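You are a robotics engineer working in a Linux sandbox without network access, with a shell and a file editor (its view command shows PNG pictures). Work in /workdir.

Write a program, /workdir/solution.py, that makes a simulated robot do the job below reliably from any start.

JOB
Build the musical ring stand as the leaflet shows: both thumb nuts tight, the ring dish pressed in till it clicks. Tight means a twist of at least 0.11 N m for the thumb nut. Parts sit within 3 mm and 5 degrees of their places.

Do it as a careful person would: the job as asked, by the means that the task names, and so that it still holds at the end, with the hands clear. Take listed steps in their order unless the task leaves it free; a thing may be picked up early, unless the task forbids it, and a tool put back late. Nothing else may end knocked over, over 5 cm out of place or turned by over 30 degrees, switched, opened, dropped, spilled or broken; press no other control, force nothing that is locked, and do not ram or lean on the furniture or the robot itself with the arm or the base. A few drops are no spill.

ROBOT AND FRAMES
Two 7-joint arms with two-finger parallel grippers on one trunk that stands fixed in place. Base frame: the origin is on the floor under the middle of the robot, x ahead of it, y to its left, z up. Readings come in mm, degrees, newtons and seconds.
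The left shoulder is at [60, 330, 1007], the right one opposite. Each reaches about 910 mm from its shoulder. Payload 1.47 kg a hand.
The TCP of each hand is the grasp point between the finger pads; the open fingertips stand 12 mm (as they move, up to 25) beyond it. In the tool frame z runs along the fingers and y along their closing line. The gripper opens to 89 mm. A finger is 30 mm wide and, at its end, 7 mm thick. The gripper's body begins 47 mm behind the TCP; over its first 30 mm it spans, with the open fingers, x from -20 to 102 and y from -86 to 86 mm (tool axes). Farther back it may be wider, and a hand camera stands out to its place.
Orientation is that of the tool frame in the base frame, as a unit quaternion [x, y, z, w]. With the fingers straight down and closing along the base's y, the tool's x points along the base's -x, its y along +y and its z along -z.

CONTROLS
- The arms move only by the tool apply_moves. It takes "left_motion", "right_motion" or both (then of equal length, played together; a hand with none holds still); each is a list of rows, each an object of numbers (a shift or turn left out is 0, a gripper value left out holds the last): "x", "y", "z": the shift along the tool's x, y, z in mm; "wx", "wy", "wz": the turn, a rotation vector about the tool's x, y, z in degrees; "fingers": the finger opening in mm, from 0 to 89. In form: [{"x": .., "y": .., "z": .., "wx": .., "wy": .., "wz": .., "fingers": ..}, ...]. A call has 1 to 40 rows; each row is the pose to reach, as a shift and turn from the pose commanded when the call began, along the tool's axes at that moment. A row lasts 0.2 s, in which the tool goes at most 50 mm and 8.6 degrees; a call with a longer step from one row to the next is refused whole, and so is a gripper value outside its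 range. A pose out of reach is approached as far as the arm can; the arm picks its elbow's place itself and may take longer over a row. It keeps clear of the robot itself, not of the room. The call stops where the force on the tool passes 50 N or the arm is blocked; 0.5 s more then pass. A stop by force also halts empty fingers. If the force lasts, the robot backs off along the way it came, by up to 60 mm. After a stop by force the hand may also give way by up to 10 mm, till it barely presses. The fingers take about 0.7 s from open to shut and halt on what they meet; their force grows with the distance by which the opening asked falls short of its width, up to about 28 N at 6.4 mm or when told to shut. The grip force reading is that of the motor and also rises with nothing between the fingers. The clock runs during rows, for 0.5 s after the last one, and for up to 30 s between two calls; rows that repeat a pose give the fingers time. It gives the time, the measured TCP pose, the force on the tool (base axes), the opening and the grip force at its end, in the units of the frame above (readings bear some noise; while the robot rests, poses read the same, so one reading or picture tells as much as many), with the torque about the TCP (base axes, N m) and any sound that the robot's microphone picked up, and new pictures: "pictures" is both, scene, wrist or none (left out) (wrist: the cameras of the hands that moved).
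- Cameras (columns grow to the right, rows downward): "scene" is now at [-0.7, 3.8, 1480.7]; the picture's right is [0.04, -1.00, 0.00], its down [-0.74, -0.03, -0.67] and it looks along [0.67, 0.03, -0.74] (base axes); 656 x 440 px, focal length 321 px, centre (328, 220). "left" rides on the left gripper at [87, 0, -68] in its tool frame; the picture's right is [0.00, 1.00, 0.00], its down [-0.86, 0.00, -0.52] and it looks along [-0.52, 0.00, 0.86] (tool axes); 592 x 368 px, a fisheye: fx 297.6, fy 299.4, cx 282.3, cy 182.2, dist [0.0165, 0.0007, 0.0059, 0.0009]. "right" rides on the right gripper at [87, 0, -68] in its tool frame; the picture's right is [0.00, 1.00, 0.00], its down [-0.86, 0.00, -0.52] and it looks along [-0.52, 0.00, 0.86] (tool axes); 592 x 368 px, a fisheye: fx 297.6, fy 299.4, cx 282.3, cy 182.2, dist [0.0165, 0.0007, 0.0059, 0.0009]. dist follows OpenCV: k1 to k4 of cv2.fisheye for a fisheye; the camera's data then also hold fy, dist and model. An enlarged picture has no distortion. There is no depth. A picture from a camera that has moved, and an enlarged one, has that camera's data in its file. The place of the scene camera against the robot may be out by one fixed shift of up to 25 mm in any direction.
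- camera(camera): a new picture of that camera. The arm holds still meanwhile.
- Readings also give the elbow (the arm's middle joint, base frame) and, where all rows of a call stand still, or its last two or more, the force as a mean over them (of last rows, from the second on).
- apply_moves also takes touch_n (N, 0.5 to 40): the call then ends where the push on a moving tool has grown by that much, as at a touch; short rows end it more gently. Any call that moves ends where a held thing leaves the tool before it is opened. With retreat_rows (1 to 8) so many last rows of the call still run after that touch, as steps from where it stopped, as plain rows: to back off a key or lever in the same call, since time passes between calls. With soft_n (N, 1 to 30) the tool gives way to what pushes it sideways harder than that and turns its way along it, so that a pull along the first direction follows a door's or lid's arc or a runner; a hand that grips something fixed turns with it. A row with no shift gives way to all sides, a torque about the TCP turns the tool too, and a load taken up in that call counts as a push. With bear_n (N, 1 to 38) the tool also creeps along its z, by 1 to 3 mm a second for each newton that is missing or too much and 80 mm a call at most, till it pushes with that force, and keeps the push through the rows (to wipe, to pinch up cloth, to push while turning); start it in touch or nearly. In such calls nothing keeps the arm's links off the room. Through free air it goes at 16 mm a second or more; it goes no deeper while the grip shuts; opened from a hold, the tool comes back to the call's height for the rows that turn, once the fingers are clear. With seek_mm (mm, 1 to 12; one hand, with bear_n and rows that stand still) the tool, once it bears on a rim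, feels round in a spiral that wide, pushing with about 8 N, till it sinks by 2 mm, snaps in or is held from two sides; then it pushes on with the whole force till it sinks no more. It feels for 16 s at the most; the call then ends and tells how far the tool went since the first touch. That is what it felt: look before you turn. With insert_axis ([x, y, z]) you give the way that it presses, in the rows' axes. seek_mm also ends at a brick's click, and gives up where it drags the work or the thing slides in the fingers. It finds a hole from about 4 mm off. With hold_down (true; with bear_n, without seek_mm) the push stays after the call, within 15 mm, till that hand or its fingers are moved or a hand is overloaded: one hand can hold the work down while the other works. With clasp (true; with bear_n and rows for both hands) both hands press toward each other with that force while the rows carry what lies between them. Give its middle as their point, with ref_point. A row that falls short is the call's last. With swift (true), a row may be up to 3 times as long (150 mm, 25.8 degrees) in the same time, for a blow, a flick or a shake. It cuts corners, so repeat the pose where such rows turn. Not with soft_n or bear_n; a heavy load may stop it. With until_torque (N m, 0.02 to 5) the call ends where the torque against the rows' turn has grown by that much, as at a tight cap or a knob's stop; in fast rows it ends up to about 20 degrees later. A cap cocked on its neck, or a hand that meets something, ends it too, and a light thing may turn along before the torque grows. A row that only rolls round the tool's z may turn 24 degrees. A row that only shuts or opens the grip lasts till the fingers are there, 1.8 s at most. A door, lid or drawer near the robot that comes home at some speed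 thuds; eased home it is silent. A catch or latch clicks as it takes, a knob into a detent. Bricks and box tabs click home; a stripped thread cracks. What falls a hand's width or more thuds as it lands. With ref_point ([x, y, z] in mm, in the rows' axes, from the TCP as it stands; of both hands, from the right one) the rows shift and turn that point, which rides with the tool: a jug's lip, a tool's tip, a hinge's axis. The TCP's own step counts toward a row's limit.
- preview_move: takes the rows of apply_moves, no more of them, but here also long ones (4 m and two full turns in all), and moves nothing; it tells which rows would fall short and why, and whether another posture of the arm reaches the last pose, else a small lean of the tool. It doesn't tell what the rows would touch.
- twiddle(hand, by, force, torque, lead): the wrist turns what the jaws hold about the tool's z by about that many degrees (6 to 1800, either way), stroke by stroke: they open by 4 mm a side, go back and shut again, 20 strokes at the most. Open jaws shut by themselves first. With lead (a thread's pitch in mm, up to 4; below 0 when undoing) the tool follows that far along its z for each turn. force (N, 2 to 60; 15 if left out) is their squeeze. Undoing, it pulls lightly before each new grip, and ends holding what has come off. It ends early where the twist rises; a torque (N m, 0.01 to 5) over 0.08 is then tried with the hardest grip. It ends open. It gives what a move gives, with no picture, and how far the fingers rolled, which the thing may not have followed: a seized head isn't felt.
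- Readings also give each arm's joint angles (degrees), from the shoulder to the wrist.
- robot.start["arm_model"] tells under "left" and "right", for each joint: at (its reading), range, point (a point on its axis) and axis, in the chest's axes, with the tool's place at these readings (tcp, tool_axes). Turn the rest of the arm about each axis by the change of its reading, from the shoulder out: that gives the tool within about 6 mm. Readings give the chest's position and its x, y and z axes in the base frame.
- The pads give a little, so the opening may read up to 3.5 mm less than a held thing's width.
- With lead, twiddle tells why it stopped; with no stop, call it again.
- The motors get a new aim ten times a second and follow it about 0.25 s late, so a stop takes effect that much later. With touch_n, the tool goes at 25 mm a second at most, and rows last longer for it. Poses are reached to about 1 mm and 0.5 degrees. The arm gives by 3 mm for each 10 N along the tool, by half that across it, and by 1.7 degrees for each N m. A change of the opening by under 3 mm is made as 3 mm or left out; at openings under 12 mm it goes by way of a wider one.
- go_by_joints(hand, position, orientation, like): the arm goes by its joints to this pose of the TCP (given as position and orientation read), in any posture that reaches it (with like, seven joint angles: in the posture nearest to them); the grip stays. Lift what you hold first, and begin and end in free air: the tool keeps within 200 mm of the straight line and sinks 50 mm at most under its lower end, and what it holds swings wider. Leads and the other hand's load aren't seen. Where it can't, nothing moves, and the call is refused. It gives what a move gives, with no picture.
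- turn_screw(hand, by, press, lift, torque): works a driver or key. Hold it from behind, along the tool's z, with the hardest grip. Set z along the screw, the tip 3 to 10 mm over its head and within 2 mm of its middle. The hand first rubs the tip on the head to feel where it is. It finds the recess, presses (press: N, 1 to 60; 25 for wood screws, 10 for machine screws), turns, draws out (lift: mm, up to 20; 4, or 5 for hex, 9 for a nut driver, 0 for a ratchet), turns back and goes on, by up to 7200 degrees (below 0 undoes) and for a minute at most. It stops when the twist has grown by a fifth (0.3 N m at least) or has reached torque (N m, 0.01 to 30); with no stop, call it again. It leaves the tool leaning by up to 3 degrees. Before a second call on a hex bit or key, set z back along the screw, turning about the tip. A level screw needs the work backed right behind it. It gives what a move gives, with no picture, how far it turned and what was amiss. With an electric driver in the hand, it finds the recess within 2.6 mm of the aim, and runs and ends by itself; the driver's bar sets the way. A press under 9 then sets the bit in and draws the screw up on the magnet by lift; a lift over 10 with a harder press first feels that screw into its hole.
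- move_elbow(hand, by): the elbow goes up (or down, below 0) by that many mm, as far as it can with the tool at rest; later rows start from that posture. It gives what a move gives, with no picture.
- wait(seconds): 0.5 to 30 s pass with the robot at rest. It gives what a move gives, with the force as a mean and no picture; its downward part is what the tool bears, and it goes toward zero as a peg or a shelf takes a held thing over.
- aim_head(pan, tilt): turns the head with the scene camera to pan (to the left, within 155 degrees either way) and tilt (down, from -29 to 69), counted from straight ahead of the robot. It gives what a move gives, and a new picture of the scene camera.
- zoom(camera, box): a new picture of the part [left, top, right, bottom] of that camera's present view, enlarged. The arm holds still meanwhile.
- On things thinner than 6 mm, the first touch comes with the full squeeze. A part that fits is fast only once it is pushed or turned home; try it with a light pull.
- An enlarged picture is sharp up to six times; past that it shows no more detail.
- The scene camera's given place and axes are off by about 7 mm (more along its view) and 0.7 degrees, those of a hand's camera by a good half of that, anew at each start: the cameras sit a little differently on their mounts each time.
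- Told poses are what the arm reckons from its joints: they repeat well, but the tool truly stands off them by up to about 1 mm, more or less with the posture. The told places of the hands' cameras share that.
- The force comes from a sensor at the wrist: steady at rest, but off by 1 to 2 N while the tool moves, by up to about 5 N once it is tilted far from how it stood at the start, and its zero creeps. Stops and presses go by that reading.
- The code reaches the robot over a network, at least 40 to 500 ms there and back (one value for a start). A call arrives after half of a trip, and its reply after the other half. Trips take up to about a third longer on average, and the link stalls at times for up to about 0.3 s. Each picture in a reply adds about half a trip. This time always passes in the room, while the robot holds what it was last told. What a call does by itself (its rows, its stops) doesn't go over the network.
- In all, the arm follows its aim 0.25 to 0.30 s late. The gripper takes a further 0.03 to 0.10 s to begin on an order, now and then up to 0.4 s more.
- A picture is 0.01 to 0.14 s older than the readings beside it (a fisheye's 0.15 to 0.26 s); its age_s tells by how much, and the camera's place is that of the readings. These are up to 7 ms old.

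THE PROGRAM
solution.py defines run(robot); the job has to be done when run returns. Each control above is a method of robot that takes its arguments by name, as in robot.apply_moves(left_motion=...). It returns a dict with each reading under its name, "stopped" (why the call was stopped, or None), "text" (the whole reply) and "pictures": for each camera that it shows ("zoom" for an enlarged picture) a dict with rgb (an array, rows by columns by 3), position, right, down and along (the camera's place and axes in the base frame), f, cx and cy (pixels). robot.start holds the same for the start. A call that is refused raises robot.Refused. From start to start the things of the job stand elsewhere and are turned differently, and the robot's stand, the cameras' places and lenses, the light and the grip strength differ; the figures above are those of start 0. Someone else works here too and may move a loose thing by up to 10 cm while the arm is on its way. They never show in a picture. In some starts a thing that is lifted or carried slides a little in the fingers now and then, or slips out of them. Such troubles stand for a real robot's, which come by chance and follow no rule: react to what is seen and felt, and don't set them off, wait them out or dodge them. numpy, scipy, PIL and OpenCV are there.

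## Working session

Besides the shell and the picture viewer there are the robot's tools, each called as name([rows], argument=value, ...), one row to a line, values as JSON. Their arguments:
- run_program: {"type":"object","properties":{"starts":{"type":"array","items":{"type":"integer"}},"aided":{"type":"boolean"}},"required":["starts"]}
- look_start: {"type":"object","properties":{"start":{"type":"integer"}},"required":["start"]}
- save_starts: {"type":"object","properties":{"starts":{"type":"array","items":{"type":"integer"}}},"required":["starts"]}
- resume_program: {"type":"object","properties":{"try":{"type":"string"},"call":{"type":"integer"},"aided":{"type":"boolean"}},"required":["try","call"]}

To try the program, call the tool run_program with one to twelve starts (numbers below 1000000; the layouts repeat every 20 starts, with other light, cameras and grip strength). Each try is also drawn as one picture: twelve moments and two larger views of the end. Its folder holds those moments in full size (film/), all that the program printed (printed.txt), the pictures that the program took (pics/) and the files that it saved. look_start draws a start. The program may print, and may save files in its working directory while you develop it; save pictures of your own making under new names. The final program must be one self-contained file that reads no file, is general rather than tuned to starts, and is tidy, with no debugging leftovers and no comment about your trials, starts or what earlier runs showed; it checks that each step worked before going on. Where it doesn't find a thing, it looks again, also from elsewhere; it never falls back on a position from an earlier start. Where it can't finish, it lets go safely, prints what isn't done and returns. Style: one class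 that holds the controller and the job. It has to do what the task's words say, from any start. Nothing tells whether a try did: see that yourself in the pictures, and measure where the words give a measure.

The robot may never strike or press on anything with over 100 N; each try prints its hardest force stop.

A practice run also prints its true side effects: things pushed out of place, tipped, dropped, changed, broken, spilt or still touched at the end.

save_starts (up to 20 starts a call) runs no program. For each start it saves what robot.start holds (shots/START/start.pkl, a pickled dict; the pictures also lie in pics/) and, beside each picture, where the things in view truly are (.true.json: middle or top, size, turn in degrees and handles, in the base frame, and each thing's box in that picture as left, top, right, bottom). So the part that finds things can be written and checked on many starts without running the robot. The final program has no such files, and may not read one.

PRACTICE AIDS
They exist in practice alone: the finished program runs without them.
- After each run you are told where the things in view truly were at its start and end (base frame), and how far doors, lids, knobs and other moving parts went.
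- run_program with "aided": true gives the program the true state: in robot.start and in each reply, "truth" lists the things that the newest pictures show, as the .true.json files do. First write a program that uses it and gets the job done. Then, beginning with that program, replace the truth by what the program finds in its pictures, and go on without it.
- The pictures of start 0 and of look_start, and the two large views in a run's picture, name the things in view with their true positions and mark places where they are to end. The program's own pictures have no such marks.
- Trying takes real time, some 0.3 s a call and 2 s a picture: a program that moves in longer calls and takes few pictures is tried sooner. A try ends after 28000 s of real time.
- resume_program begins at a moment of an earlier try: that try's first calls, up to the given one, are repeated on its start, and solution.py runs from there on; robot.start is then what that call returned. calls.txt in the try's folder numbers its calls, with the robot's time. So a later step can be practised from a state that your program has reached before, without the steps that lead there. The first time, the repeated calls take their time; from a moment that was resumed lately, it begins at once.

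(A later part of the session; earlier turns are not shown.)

```bash
cd /workdir; cat dev/p1_geo.py
```

```text
import functools
import itertools

import cv2
import numpy as np
from scipy import ndimage
from scipy.optimize import least_squares
from scipy.spatial import ConvexHull
from scipy.spatial.transform import Rotation

X, Y, Z = np.eye(3)
RED, BRASS, WOOD, GREY, WHITE, CLEAR = range(6)


def turn(axis, degrees):
    return Rotation.from_rotvec(np.radians(degrees) * np.asarray(axis, float)).as_matrix()


def frame(position=(0, 0, 0), rotation=np.eye(3)):
    pose = np.eye(4)
    pose[:3, :3], pose[:3, 3] = rotation, position
    return pose


def flat(x, y, z, yaw=0.0):
    return frame((x, y, z), turn(Z, yaw))


def twist(step):
    """The pose of a shift (mm) and a rotation vector (degrees)."""
    return frame(step[:3], Rotation.from_rotvec(step[3:], degrees=True).as_matrix())


def untwist(pose):
    return np.r_[pose[:3, 3], Rotation.from_matrix(pose[:3, :3]).as_rotvec(degrees=True)]


def apply(pose, points):
    return np.asarray(points, float) @ pose[:3, :3].T + pose[:3, 3]


inv = np.linalg.inv
norm = np.linalg.norm


def box(x0, x1, y0, y1, z0, z1):
    return np.array([(x, y, z) for x in (x0, x1) for y in (y0, y1) for z in (z0, z1)], float)


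def ring(radius, z, x=0.0, y=0.0, sides=24):
    angle = (np.arange(sides) + 0.5) * 2 * np.pi / sides
    return np.c_[x + radius * np.cos(angle), y + radius * np.sin(angle), np.full(sides, z)]


def lathe(*profile, x=0.0, y=0.0, sides=24):
    """The corners of a convex solid of revolution, from its (radius, z) pairs."""
    return np.vstack([ring(radius, z, x, y, sides) for radius, z in profile])


def square(half, z, x=0.0, y=0.0):
    return ring(half * np.sqrt(2), z, x, y, 4)


def build_shape(solids, marks=(), spacing=2.0):
    """A part's model: convex solids with their colours, and outlines (with normals) on their faces."""
    edges, faces, hulls = [], [], []
    chance = np.random.default_rng(0)

    def add_edge(a, b, side_a, side_b, sharp):
        count = max(1, round(norm(b - a) / spacing))
        for share in (np.arange(count) + 0.5) / count:
            edges.append(np.r_[a + share * (b - a), (b - a) / norm(b - a), side_a, side_b, sharp])

    for points, colour in solids:
        hull = ConvexHull(points)
        middle = points.mean(axis=0)
        hulls.append((np.unique(hull.equations.round(5), axis=0), middle, norm(points - middle, axis=1).max()))
        for i, (corners, neighbours) in enumerate(zip(hull.simplices, hull.neighbors)):
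            normal = hull.equations[i, :3]
            for k, j in enumerate(neighbours):
                bend = normal @ hull.equations[j, :3]
                if j > i and bend < 0.9999:
                    add_edge(*points[np.delete(corners, k)], normal, hull.equations[j, :3], bend < 0.6)
            a, b, c = points[corners]
            count = chance.poisson(norm(np.cross(b - a, c - a)) / (8 * spacing ** 2))
            faces += [np.r_[mix @ points[corners], normal, colour] for mix in chance.dirichlet((1, 1, 1), count)]
    for outline, normal in marks:
        for a, b in zip(outline, np.roll(outline, -1, axis=0)):
            add_edge(a, b, normal, normal, True)
    return {"edges": np.array(edges), "faces": np.array(faces), "hulls": hulls,
            "solids": [points for points, _ in solids], "corners": np.vstack([points for points, _ in solids])}


def joined(pieces):
    """One model made of several, each given with its pose."""
    edges, faces, hulls, solids = [], [], [], []
    for shape, pose in pieces:
        for rows, whole in ((shape["edges"], edges), (shape["faces"], faces)):
            directions = (rows[:, 3:-1].reshape(len(rows), -1, 3) @ pose[:3, :3].T).reshape(len(rows), -1)
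            whole.append(np.c_[apply(pose, rows[:, :3]), directions, rows[:, -1]])
        hulls += [(planes @ inv(pose), apply(pose, middle), radius) for planes, middle, radius in shape["hulls"]]
        solids += [apply(pose, corners) for corners in shape["solids"]]
    return {"edges": np.vstack(edges), "faces": np.vstack(faces), "hulls": hulls, "solids": solids,
            "corners": np.vstack(solids)}


def hidden(points, eye, hulls, margin=-0.1):
    """Which points are screened from the eye by the hulls, grown by the margin."""
    screened = np.zeros(len(points), bool)
    rays = (points - eye) / norm(points - eye, axis=1)[:, None]
    for planes, middle, radius in hulls:
        near = ~screened & ((middle - eye) @ (middle - eye) - (rays @ (middle - eye)) ** 2 < (radius + 3) ** 2)
        outside = points[near] @ planes[:, :3].T + planes[:, 3] - margin
        rate = (eye - points[near]) @ planes[:, :3].T
        reach = -outside / np.where(np.abs(rate) < 1e-9, 1e-9, rate)
        enter = np.where(rate <= -1e-9, reach, 0).max(axis=1, initial=0)
        screened[near] = enter < np.where(rate > -1e-9, reach, 1).min(axis=1, initial=1)
    return screened


def project(view, points):
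    local = (np.asarray(points, float) - view["camera"][:3, 3]) @ view["camera"][:3, :3]
    return view["centre"] + view["f"] * local[..., :2] / np.maximum(local[..., 2:], 1.0)


def on_level(view, pixels, height):
    """Where the rays through the pixels meet a level plane."""
    pixels = np.atleast_2d(pixels)
    rays = np.c_[(pixels - view["centre"]) / view["f"], np.ones(len(pixels))] @ view["camera"][:3, :3].T
    eye = view["camera"][:3, 3]
    return eye + rays * ((height - eye[2]) / rays[:, 2:])


def sample(image, pixels):
    grid = np.ascontiguousarray(pixels, np.float32)
    return cv2.remap(image, grid, None, cv2.INTER_LINEAR, borderMode=cv2.BORDER_REPLICATE)


def in_sight(shape, pose, view, points):
    """Which of the part's points lie in the picture, screened neither by itself nor by anything known."""
    eye = view["camera"][:3, 3]
    world = apply(pose, points)
    pixels = project(view, world)
    seen = ((pixels > 3) & (pixels < np.array(view["image"].shape[1::-1]) - 4)).all(axis=1)
    seen[seen] = ~hidden(points[seen], apply(inv(pose), eye), shape["hulls"])
    for screen, place, margin in view["screens"]:
        outline = project(view, apply(place, screen["corners"]))
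        behind = seen & ((pixels > outline.min(axis=0) - 30) & (pixels < outline.max(axis=0) + 30)).all(axis=1)
        if behind.any():
            back = inv(place)
            seen[behind] = ~hidden(apply(back, world[behind]), apply(back, eye), screen["hulls"], margin)
    return seen


def visible_edges(shape, pose, view):
    """The part's edge points that show in a view, with their pixels and normals in the picture."""
    edges = shape["edges"]
    sight = apply(inv(pose), view["camera"][:3, 3]) - edges[:, :3]
    front_a, front_b = ((edges[:, k:k + 3] * sight).sum(axis=1) > 0 for k in (6, 9))
    edges = edges[np.where(edges[:, 12] > 0, front_a | front_b, front_a != front_b)]
    edges = edges[in_sight(shape, pose, view, edges[:, :3])]
    pixels = project(view, apply(pose, edges[:, :3]))
    along = project(view, apply(pose, edges[:, :3] + 0.1 * edges[:, 3:6])) - pixels
    return edges[:, :3], pixels, along[:, ::-1] * (1, -1) / np.maximum(norm(along, axis=1), 1e-9)[:, None]


def match_edges(view, pixels, normals, reach):
    """For each pixel, how far along its normal the clearest nearby edge that runs the same way lies, and its strength."""
    steps = np.arange(-round(2 * reach) - 2, round(2 * reach) + 3) * 0.5
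    line, aside = pixels[:, None] + steps[:, None] * normals[:, None], normals[:, None, ::-1] * (0.5, -0.5)
    one, other = sample(view["image"], line + aside), sample(view["image"], line - aside)
    profile = (one + other) / 2
    slope = norm(profile[:, 2:] - profile[:, :-2], axis=2)
    slope *= (slope ** 2 / (slope ** 2 + norm(one - other, axis=2)[:, 1:-1] ** 2 + 1e-6)) ** 4
    inner, steps = slope[:, 1:-1], steps[2:-2]
    peak = (inner >= slope[:, :-2]) & (inner >= slope[:, 2:])
    best = np.argmax(peak * np.sqrt(inner) * np.exp(-(steps / reach) ** 2), axis=1)
    rows = np.arange(len(best))
    before, top, after = (slope[rows, best + k] for k in range(3))
    fine = 0.25 * (after - before) / np.maximum(2 * top - before - after, 1e-6)
    return steps[best] + np.clip(fine, -0.25, 0.25), top * peak[rows, best]


def fit(shape, pose, views, spread, reach=4.0, axes=None):
    """Refines a part's pose on the edges in the views.

    The spread (mm and degrees, along and about the axes of a frame) tells how far it may be out; the reach
    (mm) how far to look for edges. Gives the pose and the share of the edges that were found in place.
    """
    axes = pose if axes is None else axes
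    within = inv(axes) @ pose
    free = np.diag(np.asarray(spread, float))[np.asarray(spread) > 0]
    state = np.zeros(len(free))
    share = 0.0
    for width in reach * np.array([1, 1, 0.7, 0.5, 0.35, 0.2, 0, 0]):
        now = axes @ twist(state @ free) @ within
        nudged = [axes @ twist(state @ free + 1e-3 * row) @ within for row in free]
        slopes, gaps, weights, found = [], [], [], []
        for view in views:
            points, pixels, normals = visible_edges(view.get("shape", shape), now, view)
            if len(points) < 8:
                continue
            scale = view["f"] / norm(now[:3, 3] - view["camera"][:3, 3])
            span = max(2.0, max(width, 0.6) * scale)
            gap, strength = match_edges(view, pixels, normals, span)
            slopes.append(np.stack([((project(view, apply(other, points)) - pixels) * normals).sum(axis=1) * 1e3
                                    for other in nudged], axis=1))
            gaps.append(gap)
            weights.append(np.c_[np.clip(strength / 6 - 0.3, 0, 1), np.full(len(gap), 0.3 * span)])
            found.append((strength > 3) & (np.abs(gap) < max(1.3, 0.4 * scale)))
        if not gaps:
            return now, 0.0
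        slopes, gaps, (clear, noise) = np.vstack(slopes), np.concatenate(gaps), np.vstack(weights).T
        step = np.zeros(len(free))
        for _ in range(6):
            weight = clear / (1 + ((gaps - slopes @ step) / noise) ** 2) / (10 * noise ** 2)
            step = np.linalg.solve((slopes.T * weight) @ slopes + np.eye(len(free)),
                                   (slopes.T * weight) @ gaps - state)
        state += step
        share = np.concatenate(found).mean()
    return axes @ twist(state @ free) @ within, share


def colour_maps(image, white):
    """How well each pixel suits each of the colours, from -1 to 1."""
    balanced = image / white
    red, green, blue = np.moveaxis(balanced, 2, 0)
    warmth = (red - blue) / (red + 0.04)
    hue = (green - blue) / np.maximum(red - blue, 1e-3)
    light = green / max(np.median(green[np.abs(warmth) < 0.15]) if (np.abs(warmth) < 0.15).any() else 1.0, 0.05)

    def ramp(value, low, high):
        return np.clip(2 * (value - low) / (high - low) - 1, -1, 1)

    maps = {RED: np.minimum(ramp(warmth, 0.1, 0.3), ramp(hue, 0.5, 0.38)),
            BRASS: np.minimum(ramp(warmth, 0.36, 0.56), ramp(hue, 0.42, 0.56)),
            WOOD: np.minimum(ramp(warmth, 0.15, 0.35), ramp(hue, 0.36, 0.48)),
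            GREY: ramp(warmth, 0.35, 0.15),
            WHITE: np.minimum(ramp(warmth, 0.4, 0.2), ramp(light, 0.7, 1.25)),
            CLEAR: np.zeros_like(warmth)}
    return np.stack([maps[colour] for colour in sorted(maps)]).astype(np.float32)


def edge_maps(view, slack, point):
    """How near each pixel is to an edge, for eight directions of its normal; the slack is in mm at a point."""
    blur = max(1, round(slack * view["f"] / norm(point - view["camera"][:3, 3])))
    if blur not in view["edge maps"]:
        across, down = (cv2.Sobel(view["image"], cv2.CV_32F, dx, 1 - dx, scale=0.125) for dx in (1, 0))
        whole = np.sqrt((across ** 2 + down ** 2).sum(axis=2)) + 1e-6
        strength = np.clip(whole / 5 - 0.3, 0, 1) * view.get("mask", 1)
        kernel = cv2.getStructuringElement(cv2.MORPH_ELLIPSE, (2 * round(blur * 0.6) + 1,) * 2)
        maps = []
        for angle in np.arange(8) * np.pi / 8:
            aligned = norm(across * np.float32(np.cos(angle)) + down * np.float32(np.sin(angle)), axis=2) / whole
            maps.append(cv2.GaussianBlur(cv2.dilate(strength * aligned ** 8, kernel), (0, 0), blur * 0.6))
        view["edge maps"][blur] = np.stack(maps)
    return view["edge maps"][blur]


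def visible_faces(shape, pose, view):
    """The places and colours of the part's face points that show in a view."""
    faces = shape["faces"]
    sight = apply(inv(pose), view["camera"][:3, 3]) - faces[:, :3]
    faces = faces[((faces[:, 3:6] * sight).sum(axis=1) > 0.3 * norm(sight, axis=1)) & (faces[:, 6] != CLEAR)]
    faces = faces[::max(1, len(faces) // 200)]
    faces = faces[in_sight(shape, pose, view, faces[:, :3])]
    return apply(pose, faces[:, :3]), faces[:, 6].astype(int)


def look_up(maps, layers, pixels):
    columns = np.clip(np.rint(pixels[..., 0]).astype(int), 0, maps.shape[2] - 1)
    rows = np.clip(np.rint(pixels[..., 1]).astype(int), 0, maps.shape[1] - 1)
    return maps[layers, rows, columns]


def colour_agreement(shape, pose, view, shifts=np.zeros(3)):
    """How well a view's colours suit a part, for each of the shifts."""
    spots, colours = visible_faces(shape, pose, view)
    return look_up(view["colours"], colours, project(view, spots + shifts[..., None, :])).sum(axis=-1) / max(1, len(spots))


def edge_agreement(shape, pose, view, shifts, slack):
    """How well a view's edges suit a part to within the slack (mm), for each of the shifts."""
    points, _, normals = visible_edges(shape, pose, view)
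    some = slice(None, None, max(1, len(points) // 200))
    layers = np.rint(np.arctan2(normals[some, 1], normals[some, 0]) * 8 / np.pi).astype(int) % 8
    pixels = project(view, apply(pose, points[some]) + shifts[:, None])
    maps = edge_maps(view, slack, apply(pose, shape["corners"].mean(axis=0)))
    return look_up(maps, layers, pixels).sum(axis=1) / max(20, len(layers))


def sweep(shape, poses, views, shifts, slack):
    """Tries each pose at each shift (mm), and gives each at its best shift, the best first."""
    ranked = []
    for pose in poses:
        scores = sum(edge_agreement(shape, pose, view, shifts, slack) + 0.4 * colour_agreement(shape, pose, view, shifts)
                     for view in views)
        ranked.append((-scores.max(), frame(shifts[scores.argmax()]) @ pose))
    return [pose for _, pose in sorted(ranked, key=lambda entry: entry[0])]


def locate(shape, pose, views, spread, axes):
    """Like fit, for a part that may be out by up to three times the spread."""
    counts = np.where(np.array(spread) >= 2, np.round(3 * np.array(spread) / (0.8, 0.8, 0.8, 3, 3, 3)), 0)
    lines = [np.linspace(-3 * size, 3 * size, int(2 * count + 1)) if count else [0] for size, count in zip(spread, counts)]
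    shifts = np.array(list(itertools.product(*lines[:3]))) @ axes[:3, :3].T
    poses = [axes @ twist(np.r_[0, 0, 0, turns]) @ inv(axes) @ pose for turns in itertools.product(*lines[3:])]
    fits = [fit(shape, start, views, spread, 2.5, start @ inv(pose) @ axes)
            for start in (pose, sweep(shape, poses, views, shifts, 0.8)[0])]
    return fits[0] if fits[0][1] > fits[1][1] - 0.02 else fits[1]


def grid(radius, step, first=X, second=Y):
    """Shifts that fill a disc in the plane of two directions."""
    line = step * np.arange(-int(radius / step), int(radius / step) + 1)
    return np.array([a * first + b * second for a in line for b in line if np.hypot(a, b) <= radius])
```

```bash
cd /workdir; cat dev/p2_parts.py
```

```text
TABLE = 740.0
PLINTH_TOP = 21.0
EAR = 4.0
TENON = 10.0
PILLAR_BODY = 55.0
STUDS = (-37.0, 37.0)
CORNERS = [(x, y) for x in (-58.0, 58.0) for y in (-43.0, 43.0)]


def plinth_shape():
    studs = [(lathe((2.5, PLINTH_TOP), (2.5, 34), x=x, sides=12), GREY) for x in STUDS]
    return build_shape([(box(-75, 75, -60, 60, 3, PLINTH_TOP), RED), (box(-50, 50, -35, 35, 0, 3), CLEAR)] + studs,
                       [(square(5.5, PLINTH_TOP, x, y), Z) for x, y in CORNERS])


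def movement_shape():
    drum = lathe((5.55, -9.6), (5.55, 22.1))[:, [2, 0, 1]] + (0, 14.6, 13.8)
    return build_shape([(box(-46, 46, -9.7, 9.7, 0, EAR), GREY), (box(-23.5, 23.5, -21, 21, 0, 7.4), GREY),
                        (box(-20, 21.5, -20.6, -8.6, 7.4, 16.1), GREY), (lathe((5.8, 7.4), (5.8, 18.3)), BRASS),
                        (lathe((6.45, 7.4), (6.45, 19), x=-16.6, y=13.5), GREY), (drum, BRASS)],
                       [(ring(3.5, EAR, x, sides=16), Z) for x in STUDS] + [(ring(4.6, 18.3), Z)]
                       + [(ring(2.65, 17.6, x, -14.6, 12), Z) for x in (-10, 13)], spacing=1.5)


def nut_shape():
    return build_shape([(lathe((7, 0), (7, 16)), BRASS), (lathe((10.4, 16), (10.4, 27)), BRASS)],
                       [(ring(4.15, 27), Z), (ring(4.15, 0), -Z)], spacing=1.0)


def pillar_shape():
    top = TENON + PILLAR_BODY
    posts = [(np.vstack([square(2.93, TENON, x, y), square(2.93, top - 3, x, y), square(1.78, top, x, y)]), BRASS)
             for x in (-5.57, 5.57) for y in (-5.57, 5.57)]
    return build_shape(posts + [(box(-4.5, 4.5, -4.5, 4.5, TENON, top), BRASS),
                                (np.vstack([square(3, 0), square(5, 2), square(5, TENON)]), BRASS),
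                                (lathe((3, top), (3, 75), (0.95, 77), sides=12), BRASS)], spacing=1.5)


def pane_shape(length):
    half, bar = length / 2, 5.5
    return build_shape([(box(-half, bar - half, -2, 2, 0, 54), BRASS), (box(half - bar, half, -2, 2, 0, 54), BRASS),
                        (box(bar - half, half - bar, -2, 2, 54 - bar, 54), BRASS),
                        (box(bar - half, half - bar, -2, 2, 0, bar), BRASS),
                        (box(bar - half, half - bar, -1.9, 1.9, bar, 54 - bar), CLEAR)])


def cover_shape():
    return build_shape([(box(-73, 73, -58, 58, 0, 8), RED), (lathe((13.8, 8), (13.8, 22)), BRASS)],
                       [(ring(4.2, 8, x, y, 12), Z) for x, y in CORNERS] + [(ring(5.5, 22, sides=16), Z)])


def dish_shape():
    return build_shape([(lathe((1, 0), (2.5, 2.5), (2.5, 71), sides=12), CLEAR),
                        (lathe((10, 71), (27, 74), (27.5, 76), sides=36), WHITE),
                        (lathe((27.5, 76), (27.5, 78.3), sides=36), BRASS),
                        (lathe((7.7, 78.3), (7.9, 94.7), (3.2, 118), (1.8, 120)), WHITE)], spacing=1.5)


def block_shape(length, width, height):
    return build_shape([(box(-length / 2, length / 2, -width / 2, width / 2, 0, height), WOOD)], spacing=3)


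def describe(shape, colour, middle, size, rests, twins):
    """A kind of part: its shape, the colour to look for, where that lies and how wide.

    Each way of resting is a rotation vector with the range of yaws that look different. The twins are the
    turns about its middle that leave the part looking the same.
    """
    poses, middle = [], np.array(middle, float)
    for tip, yaws in rests:
        pose = twist(np.r_[0, 0, 0, tip]) @ frame(-middle)
        pose[2, 3] += TABLE - apply(pose, shape["corners"])[:, 2].min()
        poses.append((pose, yaws))
    return {**shape, "colour": colour, "middle": middle, "size": size, "rests": poses,
            "twins": np.array([frame(middle) @ twist(np.r_[0, 0, 0, twin]) @ frame(-middle) for twin in twins])}


def spins(step):
    return np.outer(range(0, 360, step), Z)


LEVEL = [(0 * Y, 180)]
PANE_RESTS = [(tip, 360) for tip in (0 * Y, 90 * Y, -90 * Y, 90 * X, -90 * X)]
PANE_TWINS = [0 * Z, 180 * Z, 180 * X, 180 * Y]
KINDS = {
    "plinth": describe(plinth_shape(), RED, (0, 0, 21), 120, LEVEL, spins(180)),
    "cover": describe(cover_shape(), RED, (0, 0, 8), 120, LEVEL, spins(180)),
    "pane holder": describe(block_shape(220, 105, 18), WOOD, (0, 0, 18), 200, LEVEL, spins(360)),
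    "pillar holder": describe(block_shape(270, 60, 34), WOOD, (0, 0, 34), 240, LEVEL, spins(360)),
    "movement": describe(movement_shape(), BRASS, (4, 9, 17), 36, [(0 * Y, 360)], spins(360)),
    "nut": describe(nut_shape(), BRASS, (0, 0, 13.5), 22, [(77.5 * Y, 360), (0 * Y, 0), (180 * Y, 0)], spins(2)),
    "dish": describe(dish_shape(), WHITE, (0, 0, 77), 90, [(121 * Y, 360), (72 * Y, 360)], spins(2)),
    "pillar": describe(pillar_shape(), BRASS, (0, 0, 38), 40, [(90 * Y, 360), (0 * Y, 90)], spins(90)),
    "long pane": describe(pane_shape(105), BRASS, (0, 0, 27), 90, PANE_RESTS, PANE_TWINS),
    "short pane": describe(pane_shape(75), BRASS, (0, 0, 27), 75, PANE_RESTS, PANE_TWINS),
}
RACKS = {
    "pane holder": {"long pane 1": flat(-45, 22, 7), "long pane 2": flat(-45, -22, 7),
                    "short pane 1": flat(82.4, 0, 7, 90), "short pane 2": flat(42.3, 0, 7, 90)},
    "pillar holder": {f"pillar {k + 1}": flat(-110.5 + 46 * k, 0, 24) for k in range(4)},
}
LOOSE = ["plinth", "cover", "pane holder", "pillar holder", "movement", "nut 1", "nut 2", "dish"]


def kind_of(name):
    return name.rstrip(" 1234")


def model(name):
    return KINDS[kind_of(name)]
```

```bash
cd /workdir; cat dev/p3_find.py
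```

```text
def unexplained(view, margin):
    """A mask of the picture: what lies more than the margin (pixels) from all that is known to be in it."""
    mask = np.ones(view["image"].shape[:2], np.uint8)
    for shape, pose, _ in view["screens"]:
        for corners in shape["solids"]:
            if apply(inv(view["camera"]) @ pose, corners)[:, 2].min() < 5:
                continue
            outline = cv2.convexHull(np.clip(project(view, apply(pose, corners)), -5000, 5000).astype(np.int32))
            cv2.fillConvexPoly(mask, outline, 0)
            cv2.polylines(mask, [outline], True, 0, 2 * margin)
    return mask > 0


def outlines(view):
    """The picture's edges: the shares of each that run upright and level, and their product."""
    across, down = (cv2.Sobel(view["image"], cv2.CV_32F, dx, 1 - dx, scale=0.125) for dx in (1, 0))
    tensor = np.stack([(across * across).sum(axis=2), (down * down).sum(axis=2), (across * down).sum(axis=2)])
    whole = tensor[0] + tensor[1] + 1e-6
    return tensor / whole * np.clip(np.sqrt(whole) / 3 - 1, 0, 1)


def leads(kind, view, bounds):
    """Places within the bounds where the view shows most of a part's colour or, if it is white, of curved outlines."""
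    height = apply(kind["rests"][0][0], kind["middle"])[2]
    size = kind["size"] * view["f"] / (view["camera"][2, 3] - height)
    rows, columns = np.indices(view["image"].shape[:2])
    places = on_level(view, np.c_[columns.ravel(), rows.ravel()], height).reshape(*rows.shape, 3)
    mask = unexplained(view, 6) & ((places[..., :2] > bounds[0]) & (places[..., :2] < bounds[1])).all(axis=2)

    def spread(layer):
        return cv2.GaussianBlur((layer * mask).astype(np.float32), (0, 0), size / 4, borderType=cv2.BORDER_CONSTANT)

    if kind["colour"] == WHITE:
        upright, level, both = map(spread, outlines(view))
        density = upright + level - np.hypot(upright - level, 2 * both)
    else:
        density = spread(view["colours"][kind["colour"]] > 0)
    found = []
    while len(found) < 5 and density.max() > 0.01:
        _, top, _, (column, row) = cv2.minMaxLoc(density)
        found.append((top, places[row, column], view))
        cv2.circle(density, (column, row), int(size * 0.55), 0, -1)
    return found


def likeness(kind, pose, view, share):
    """How surely a view shows a part at a fitted pose: 1 or more is sure."""
    whole = {**view, "screens": [], "centre": view["centre"] + 2000, "image": np.empty((4600, 4600, 0))}
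    showing = len(visible_edges(kind, pose, view)[0]) / max(1, len(visible_edges(kind, pose, whole)[0]))
    return (share + 0.4 * colour_agreement(kind, pose, view)) * min(1.0, 0.3 + showing)


def search(kind, view, place):
    """The resting pose of a part near a place that suits the view best, after its likeness."""
    reach = norm(kind["corners"] - kind["middle"], axis=1).max()
    slack = max(1.2, kind["size"] / 40)
    shifts = grid(0.35 * kind["size"] + 3, 1.3 * slack)
    best = (0.0, None)
    for rest, yaws in kind["rests"]:
        poses = [flat(*place[:2], 0, yaw) @ rest for yaw in np.arange(0, yaws + 0.1, min(15, 130 * slack / reach))]
        for pose in sweep(kind, poses, [{**view, "screens": []}], shifts, slack)[:3]:
            pose, share = fit(kind, pose, [view], (3, 3, 0.5, 0, 0, 4), 2 * slack, frame(apply(pose, kind["middle"])))
            best = max(best, (likeness(kind, pose, view, share), pose), key=lambda entry: entry[0])
    return best


def novelty(view, open_table):
    """The view without the edges and colours of known things, nor the edges that lie beyond the open table."""
    mask = unexplained({**view, "screens": view["hands"]}, 4).astype(np.uint8)
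    for shape, pose, _ in view["screens"][len(view["hands"]):]:
        radius = round(3.5 * view["f"] / norm(pose[:3, 3] - view["camera"][:3, 3]))
        for pixel in visible_edges(shape, pose, {**view, "screens": []})[1]:
            cv2.circle(mask, pixel.round().astype(int).tolist(), radius, 0, -1)
    rows, columns = np.indices(mask.shape)
    on_table = open_table(on_level(view, np.c_[columns.ravel(), rows.ravel()], TABLE)).reshape(mask.shape)
    return {**view, "mask": np.float32(mask * on_table), "colours": view["colours"] * mask, "edge maps": {}}


def appraise(kind, poses, views, slack):
    """How well the views suit a part at each of many poses, going by a sample of its points."""
    sharp = kind["edges"][:, 12] > 0
    faces = kind["faces"][kind["faces"][:, 6] != CLEAR]
    edges, smooth, faces = (rows[np.random.default_rng(0).permutation(len(rows))[:count]].astype(np.float32) for rows, count
                            in ((kind["edges"][sharp], 80), (kind["edges"][~sharp], 110), (faces, 50)))
    edges, scores = np.vstack([edges, smooth]), np.zeros(len(poses))
    for view in views:
        local = (inv(view["camera"]) @ poses).astype(np.float32)
        eyes = -(local[:, None, :3, 3] @ local[:, :3, :3])[:, 0]
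        front_a, front_b, facing = (eyes @ rows[:, k:k + 3].T > (rows[:, :3] * rows[:, k:k + 3]).sum(axis=1)
                                    for rows, k in ((edges, 6), (edges, 9), (faces, 3)))
        shown = np.where(edges[:, 12] > 0, front_a | front_b, front_a != front_b)
        points, along, spots = (rows @ local[:, :3, :3].transpose(0, 2, 1) + shift * local[:, None, :3, 3]
                                for rows, shift in ((edges[:, :3], 1), (edges[:, 3:6], 0), (faces[:, :3], 1)))
        run = along[..., :2] * points[..., 2:] - points[..., :2] * along[..., 2:]
        layers = np.rint(np.arctan2(-run[..., 0], run[..., 1]) * (8 / np.pi)).astype(int) % 8
        for maps, layer, where, counted, weight in (
                (edge_maps(view, slack, poses[:, :3, 3].mean(axis=0)), layers, points, shown, 1.0),
                (view["colours"], faces[:, 6].astype(int), spots, facing, 0.4)):
            pixels = view["centre"].astype(np.float32) + view["f"] * where[..., :2] / where[..., 2:]
            scores += weight * (look_up(maps, layer, pixels) * counted).sum(axis=1) / (counted.sum(axis=1) + 1)
    return scores / len(views)


def guesses(kind, views, spot, chance, count=60000):
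    """Random poses of a part near a spot, most of them where all the views show something new."""
    places = spot * (1, 1, 0) + np.mgrid[-150:151:5, -150:151:5, TABLE:TABLE + 130:5].reshape(3, -1).T
    weights = np.ones(len(places))
    for view in views:
        signs = edge_maps(view, 1, spot).max(axis=0) + 2 * (view["colours"][kind["colour"]] > 0)
        blur = kind["size"] / 4 * view["f"] / norm(spot - view["camera"][:3, 3])
        density = np.pad(cv2.GaussianBlur(signs.astype(np.float32), (0, 0), blur), 1) + 0.01
        weights *= look_up(density[None], 0, project(view, places) + 1) ** 2
    tips = np.array([rest[:3, :3] for rest, _ in kind["rests"]])[chance.integers(len(kind["rests"]), size=count)]
    leans = chance.normal(size=(count, 3)) * chance.choice((0, 15, 120), (count, 1))
    turns = Rotation.from_rotvec(np.outer(chance.uniform(0, 360, count), Z), True) * Rotation.from_rotvec(leans, True)
    poses = np.tile(np.eye(4), (count, 1, 1))
    poses[:, :3, :3] = turns.as_matrix() @ tips
    poses[:, :3, 3] = chance.choice(places, count, p=weights / weights.sum()) - poses[:, :3, :3] @ kind["middle"]
    return poses


def variations(kind, poses, slack, chance):
    """The poses shaken a little; now and then a part is also rolled round its axis or turned end for end."""
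    count, reach = len(poses), norm(kind["corners"] - kind["middle"], axis=1).max()
    steps = chance.normal(size=(count, 6)) * slack * np.repeat((1, 70 / reach), 3) * (chance.random((count, 6)) < 0.5)
    steps[:, 5] += chance.uniform(0, 360, count) * (chance.random(count) < 0.1)
    flips = np.outer(chance.random(count) < 0.08, 180 * X)
    change = np.tile(np.eye(4), (count, 1, 1))
    change[:, :3, :3] = (Rotation.from_rotvec(steps[:, 3:], True) * Rotation.from_rotvec(flips, True)).as_matrix()
    change[:, :3, 3] = steps[:, :3] + kind["middle"] - change[:, :3, :3] @ kind["middle"]
    return poses @ change


def recognise(kind, views, spot, open_table):
    """The pose, however tilted, that best explains what is new near a spot in the views, after its likeness."""
    chance, fresh = np.random.default_rng(0), [novelty(view, open_table) for view in views]
    outline = kind["corners"][ConvexHull(kind["corners"]).vertices]

    def judged(poses, slack):
        poses[:, 2, 3] += np.maximum(0, TABLE - 2 - (poses[:, 2, :3] @ outline.T + poses[:, 2, 3:]).min(axis=1))
        return np.concatenate([appraise(kind, some, fresh, slack) for some in np.array_split(poses, len(poses) // 2000 + 1)])

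    poses = guesses(kind, fresh, spot, chance)
    scores = judged(poses, 4)
    for slack, count in zip(np.repeat((4, 2.5, 1.5, 1), 4), np.geomspace(250, 6, 16).astype(int)):
        seeds = poses[np.argsort(-scores)[:count]]
        trials = variations(kind, np.repeat(seeds, 5000 // count, axis=0), slack, chance).reshape(count, -1, 4, 4)
        trials[:, 0] = seeds
        scores = judged(trials.reshape(-1, 4, 4), slack).reshape(count, -1)
        poses, scores = trials[np.arange(count), scores.argmax(axis=1)], scores.max(axis=1)
    results = []
    for pose in poses:
        pose, share = fit(kind, pose, views, (3, 3, 3, 4, 4, 4), 2.5, pose @ frame(kind["middle"]))
        singles = [(view, *fit(kind, pose, [view], (1, 1, 1, 0, 0, 0), 1.5)) for view in views]
        results.append((np.mean([likeness(kind, single, view, share) for view, single, share in singles]), pose))
    return max(results, key=lambda entry: entry[0])


def righted(kind, pose):
    """The twin of a pose that stands most upright; made exact if it is near a way of resting on the table."""
    pose = max(pose @ kind["twins"], key=lambda twin: twin[2, 2] - 0.1 * twin[2, 0])
    for (rest, _), twin in itertools.product(kind["rests"], pose @ kind["twins"]):
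        change = twin @ inv(rest)
        level = flat(*apply(twin, kind["middle"])[:2], 0, np.degrees(np.arctan2(change[1, 0], change[0, 0]))) @ rest
        if change[2, 2] > np.cos(np.radians(4)) and abs(apply(twin, kind["middle"])[2] - apply(rest, kind["middle"])[2]) < 4:
            return level
    return pose


def table_edge(views, axis, positions, span):
    """The first position (along x or y) where a straight edge runs over the whole span of the other axis."""
    along = np.linspace(*span, 80)
    layers = [(cv2.dilate(outlines(view)[1 - axis], np.ones((3, 3))), unexplained(view, 3)) for view in views]
    for position, slant in itertools.product(positions, (0, -0.01, 0.01, -0.025, 0.025, -0.04, 0.04)):
        line = np.full((len(along), 3), TABLE)
        line[:, axis], line[:, 1 - axis] = position + slant * (along - along.mean()), along
        met = []
        for view, (edges, free) in zip(views, layers):
            column, row = np.rint(project(view, line)).astype(int).T
            inside = (np.minimum(column, row) >= 0) & (column < free.shape[1]) & (row < free.shape[0])
            met += list(edges[row[inside], column[inside]][free[row[inside], column[inside]]])
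        if len(met) > 30 and np.mean(met) > 0.7:
            return line[:, axis].max()
    return None
```

```bash
cd /workdir; cat dev/p4_arm.py
```

```text
HANDS = {"left": 1, "right": -1}
DOWN = np.diag([-1.0, 1.0, -1.0])
MOUNT = frame((86.6, 0, -67.8), turn(Y, -31.1) @ turn(Z, 90))


def downward(yaw, tilt=0.0):
    """A tool that points down, tilted toward its camera's side; at yaw 0 the camera is on the -x side."""
    return turn(Z, yaw) @ DOWN @ turn(Y, tilt)


def other_hand(hand):
    return "left" if hand == "right" else "right"


def camera_over(x, y, height, tilt):
    """The pose of a tilted tool that has its camera at a height over a point of the table."""
    rotation = downward(180, tilt)
    return frame((x, y, TABLE + height) - rotation @ MOUNT[:3, 3], rotation)


def fingertip(opening):
    """How far the fingertips stand beyond the TCP."""
    return np.sqrt(54.5 ** 2 - (opening / 2 - 9.1) ** 2) - 29.37


def finger_plate(half, inner, outer, tip, radius):
    """A plate of a finger, with rounded corners at its tip."""
    corner = [(half - radius + radius * np.cos(a), tip - radius + radius * np.sin(a)) for a in np.radians(range(0, 91, 18))]
    return np.array([(side * x, y, z) for x, z in corner + [(half, tip - 45)] for side in (-1, 1) for y in (inner, outer)])


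@functools.lru_cache(None)
def fingers_shape(opening):
    """The ends of the fingers as the hand's camera sees them."""
    tip, solids = fingertip(opening), []
    for side in (-1, 1):
        face, seam, back = side * (opening / 2 + np.array([0, 2.06, 7.03]))
        solids += [finger_plate(14.64, face, seam, tip - 1.48, 2.8), finger_plate(15.78, seam, back, tip, 3.94)]
    shape = build_shape([(solid + (1, 0, 0), GREY) for solid in solids], spacing=0.7)
    edges = shape["edges"]
    return {**shape, "edges": edges[edges[:, 2] > tip - np.where(np.abs(edges[:, 1]) < opening / 2 + 2.5, 35, 12)]}


@functools.lru_cache(None)
def hand_shape(opening, whole=True):
    """The room that the hand (or only what its camera sees of it) takes up, with points all over it."""
    tip, gap, solids = fingertip(opening), opening / 2, []
    for side in (-1, 1):
        solids += [finger_plate(15.8, side * gap, side * (gap + 7.1), tip, 3.9),
                   np.vstack([box(-16, 16, side * gap, side * (gap + 7.1), tip - 12, tip - 11),
                              box(-16, 16, side * gap, side * (gap + 16), tip - 60, tip - 22)])]
    fingers = build_shape([(solid, GREY) for solid in solids], spacing=4)
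    solids = [box(-20, 20, -gap - 42, gap + 42, -90, tip - 59), box(-40, 40, -62, 62, -160, -77),
              box(20, 102, -20, 20, -100, -47), box(-62, -40, -25, 25, -160, -100), lathe((50, -295), (50, -160), sides=12)]
    body = build_shape([(solid, GREY) for solid in solids[:None if whole else 1]], spacing=7)
    return {**joined([(fingers, np.eye(4)), (body, np.eye(4))]),
            "fine": np.vstack([fingers[key][:, :3] for key in ("edges", "faces", "corners")]),
            "coarse": np.vstack([body[key][:, :3] for key in ("edges", "faces", "corners")])}


def forward(arm, joints):
    """The tool's pose for rows of joint angles, with a point on each joint's axis, and the axes."""
    pose, points, axes = np.tile(np.eye(4), (len(joints), 1, 1)), [], []
    for angles, at, point, axis in zip(joints.T, arm["at"], arm["point"], arm["axis"]):
        points.append(pose[:, :3, :3] @ point + pose[:, :3, 3])
        axes.append(pose[:, :3, :3] @ axis)
        step = np.tile(np.eye(4), (len(joints), 1, 1))
        step[:, :3, :3] = Rotation.from_rotvec(np.outer(angles - at, axis), degrees=True).as_matrix()
        step[:, :3, 3] = point - step[:, :3, :3] @ point
        pose = pose @ step
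    return pose @ arm["tool"], np.stack(points, axis=1), np.stack(axes, axis=1)


def solve(arm, poses, seeds=None):
    """Joint angles with the elbow up for each pose, and how strained they are (infinite if out of reach)."""
    if seeds is None:
        seeds = np.tile([0, 10, 0, 100, 0, 70, 0.0], (len(poses), 1))
        seeds[:, 0] = np.degrees(np.arctan2(*(poses[:, :2, 3] - arm["point"][0][:2]).T[::-1])) * arm["axis"][0][2]
    joints = np.array(seeds, float)
    for count in range(32):
        now, points, axes = forward(arm, joints)
        shift = (poses[:, :3, 3] - now[:, :3, 3]) / 300
        swing = np.cross(now[:, :3, 2], poses[:, :3, 2])
        error = np.c_[shift, swing]
        spins = axes - (axes @ now[:, :3, 2:3]) * now[:, None, :3, 2]
        slopes = np.concatenate([np.cross(axes, now[:, None, :3, 3] - points) / 300, spins], axis=2)
        ease = np.radians(joints) * (0, 0, -0.4, 0, 0, 0, 0) * (count < 24)
        wanted = error - (ease[:, None] @ slopes)[:, 0]
        step = ease + (slopes @ np.linalg.solve(slopes.transpose(0, 2, 1) @ slopes + 1e-3 * np.eye(6), wanted[..., None]))[..., 0]
        joints += np.degrees(step * np.minimum(1, 0.4 / np.abs(step).max(axis=1, initial=1e-9))[:, None])
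    roll = np.arctan2(*((poses[:, :3, 0] * now[:, :3, k]).sum(axis=1) for k in (1, 0)))
    joints[:, 6] += np.degrees(roll) * (arm["axis"][6] @ arm["tool"][:3, 2])
    joints = (joints + 180) % 360 - 180
    room = np.minimum(joints - arm["range"][:, 0], arm["range"][:, 1] - joints)
    strain = (np.maximum(0, 1 - room / (60, 30, 60, 60, 80, 40, 60)) ** 2).sum(axis=1)
    return joints, np.where((norm(error, axis=1) < 0.004) & (room.min(axis=1) > 10), strain, np.inf)


def raised(poses, height):
    return frame((0, 0, height)) @ poses


def backed(poses, distance):
    return poses @ frame((0, 0, -distance))


def hovering(poses):
    """Where the tool waits, with the part in its camera's view, before it goes to a grasp."""
    return raised(backed(poses, 45), 55)


def pinch(point, yaw, tilt, width, depth, offset, cost, final=True):
    """A grasp in a part's frame: the pads take the point at a depth from their tips, and off their middle."""
    pose = frame(point, downward(yaw, tilt)) @ frame((-offset, 0, depth - fingertip(width)))
    return {"pose": pose, "width": width, "contact": frame(point, pose[:3, :3]), "cost": cost, "final": final, "dive": 0}


def from_above(x, floor, yaws, tilts, width, cost=0.0, final=True):
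    """Grasps of an upright part, in which the fingers reach down to the floor height."""
    grasps = []
    for yaw, tilt in itertools.product(yaws, tilts):
        grasp = pinch((x, 0, floor + 5), yaw, tilt, width, 5, -8 * np.sign(tilt), cost + abs(tilt) / 25, final)
        lowest = apply(grasp["pose"], finger_plate(15.8, 0, 1, fingertip(width), 3.9))[:, 2].min()
        grasps.append({**grasp, "pose": raised(grasp["pose"], floor - lowest)})
    return grasps


def carried_over(base, grasps, **changes):
    """Grasps that are given in a base frame, in the part's frame."""
    return [{**grasp, "pose": base @ grasp["pose"], "contact": base @ grasp["contact"], **changes} for grasp in grasps]


def from_aside(height, tilts, width, depth, offsets, cost=0.0, final=True):
    """Grasps of a part that lies on its side, across its axis."""
    return [pinch((0, 0, height), yaw, tilt, width, depth, offset, cost + abs(offset) / 30, final)
            for yaw in (0, 180) for size in tilts for tilt in (size, -size) for offset in offsets]


def for_shifting(kind, yaws, offsets):
    """Grasps straight down on a part that lies in its first way of resting, good only for putting it elsewhere."""
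    rest, grasps = KINDS[kind]["rests"][0][0], []
    for yaw, offset in itertools.product(yaws, offsets):
        across = downward(yaw)[:, 1]
        spread = apply(rest, KINDS[kind]["corners"]) @ across
        middle = across * (spread.max() + spread.min()) / 2 + (0, 0, TABLE + 7)
        grasps.append(pinch(middle, yaw, 0, np.ptp(spread), 5, offset, 3.0 + abs(offset) / 10, False))
    return carried_over(inv(rest), grasps)


def either_way(*sizes):
    return sorted({sign * size for size in sizes for sign in (1, -1)})


def pane_grasps(length):
    """Grasps of a pane by its faces and, for when it lies flat, by two of its edges."""
    grasps = from_above(0, 36, SIDES, either_way(0, 15, 30, 45, 60, 75), 4)
    for x in either_way(length / 4):
        grasps += from_above(x, 36, SIDES, either_way(0, 20, 40), 4, 1.0)
    edges = [grasp for x in either_way(0, length / 4) for grasp in from_above(x, 0, SIDES, either_way(0, 15, 30, 45), 54, 1 + abs(x) / 20)]
    if length + GAPE < 89:
        edges += from_above(0, 0, (90, 270), either_way(0, 15, 30, 45), length, 1.0)
    for tip in (90, -90):
        grasps += carried_over(frame((0, 0, 27), turn(X, tip)), edges, final=False, dive=4)
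    return grasps


def pillar_grasps():
    """Grasps of a pillar from its top and, for when it lies, from its side."""
    grasps = from_above(0, 40, (0, 90, 180, 270), either_way(0, 15, 30), 17)
    for height in (50, 35):
        grasps += carried_over(frame((0, 0, height), turn(Y, -90)), from_above(0, -6.5, SIDES, either_way(0, 15, 30, 45), 17, 1.0))
    return grasps


def dish_grasps():
    """Grasps of the cone that keep the fingers just off the dish, and grasps of the spindle to shift it by."""
    grasps = from_above(0, 80.5, SIDES, either_way(0, 15, 30, 45), 15.8)
    for yaw, tilt in itertools.product(SIDES, either_way(60, 75, 90)):
        grasp = pinch((0, 0, 90), yaw, tilt, 15.8, 6, 0, abs(abs(tilt) - 75) / 60)
        lowest = apply(grasp["pose"], finger_plate(15.8, 0, 1, fingertip(15.8), 3.9))[:, 2].min()
        grasps.append({**grasp, "pose": raised(grasp["pose"], 80.5 - lowest)})
    return grasps + from_aside(48, (90, 110, 130, 150), 5, 7, (0,), 1.0, False)


GAPE = 11
SIDES, ROUND = (0, 180), range(0, 360, 30)
GRASPS = {
    "plinth": from_above(0, PLINTH_TOP + 2.5, (90, 270), (0, 10, -10, 20, -20, 30), 79)
    + [grasp for x in STUDS for grasp in from_above(x, PLINTH_TOP + 2, range(0, 360, 15), (15, 30, 45), 5, 2.0)],
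    "movement": from_above(0, 1.6, SIDES, (0, 10, -10, 20, -20, 30, 40), 42)
    + carried_over(flat(0, 6, 0), from_above(0, 5.2, (90, 270), either_way(0, 15, 30, 45), 46.5, 2.0, False)),
    "nut": from_above(0, 19.5, ROUND, (0,), 21.1) + from_aside(21.5, range(20, 81, 10), 21.1, 7, (-8, -4, 0, 4, 8), 0, False)
    + from_aside(7, (115, 130, 145), 14, 4, (0,), 2.0, False) + for_shifting("nut", ROUND, (-11, 0, 11)),
    "pillar": pillar_grasps(),
    "long pane": pane_grasps(105),
    "short pane": pane_grasps(75),
    "cover": from_above(0, 10, ROUND, (0, 15, 30, 45, -15), 27.6),
    "dish": dish_grasps(),
}
```

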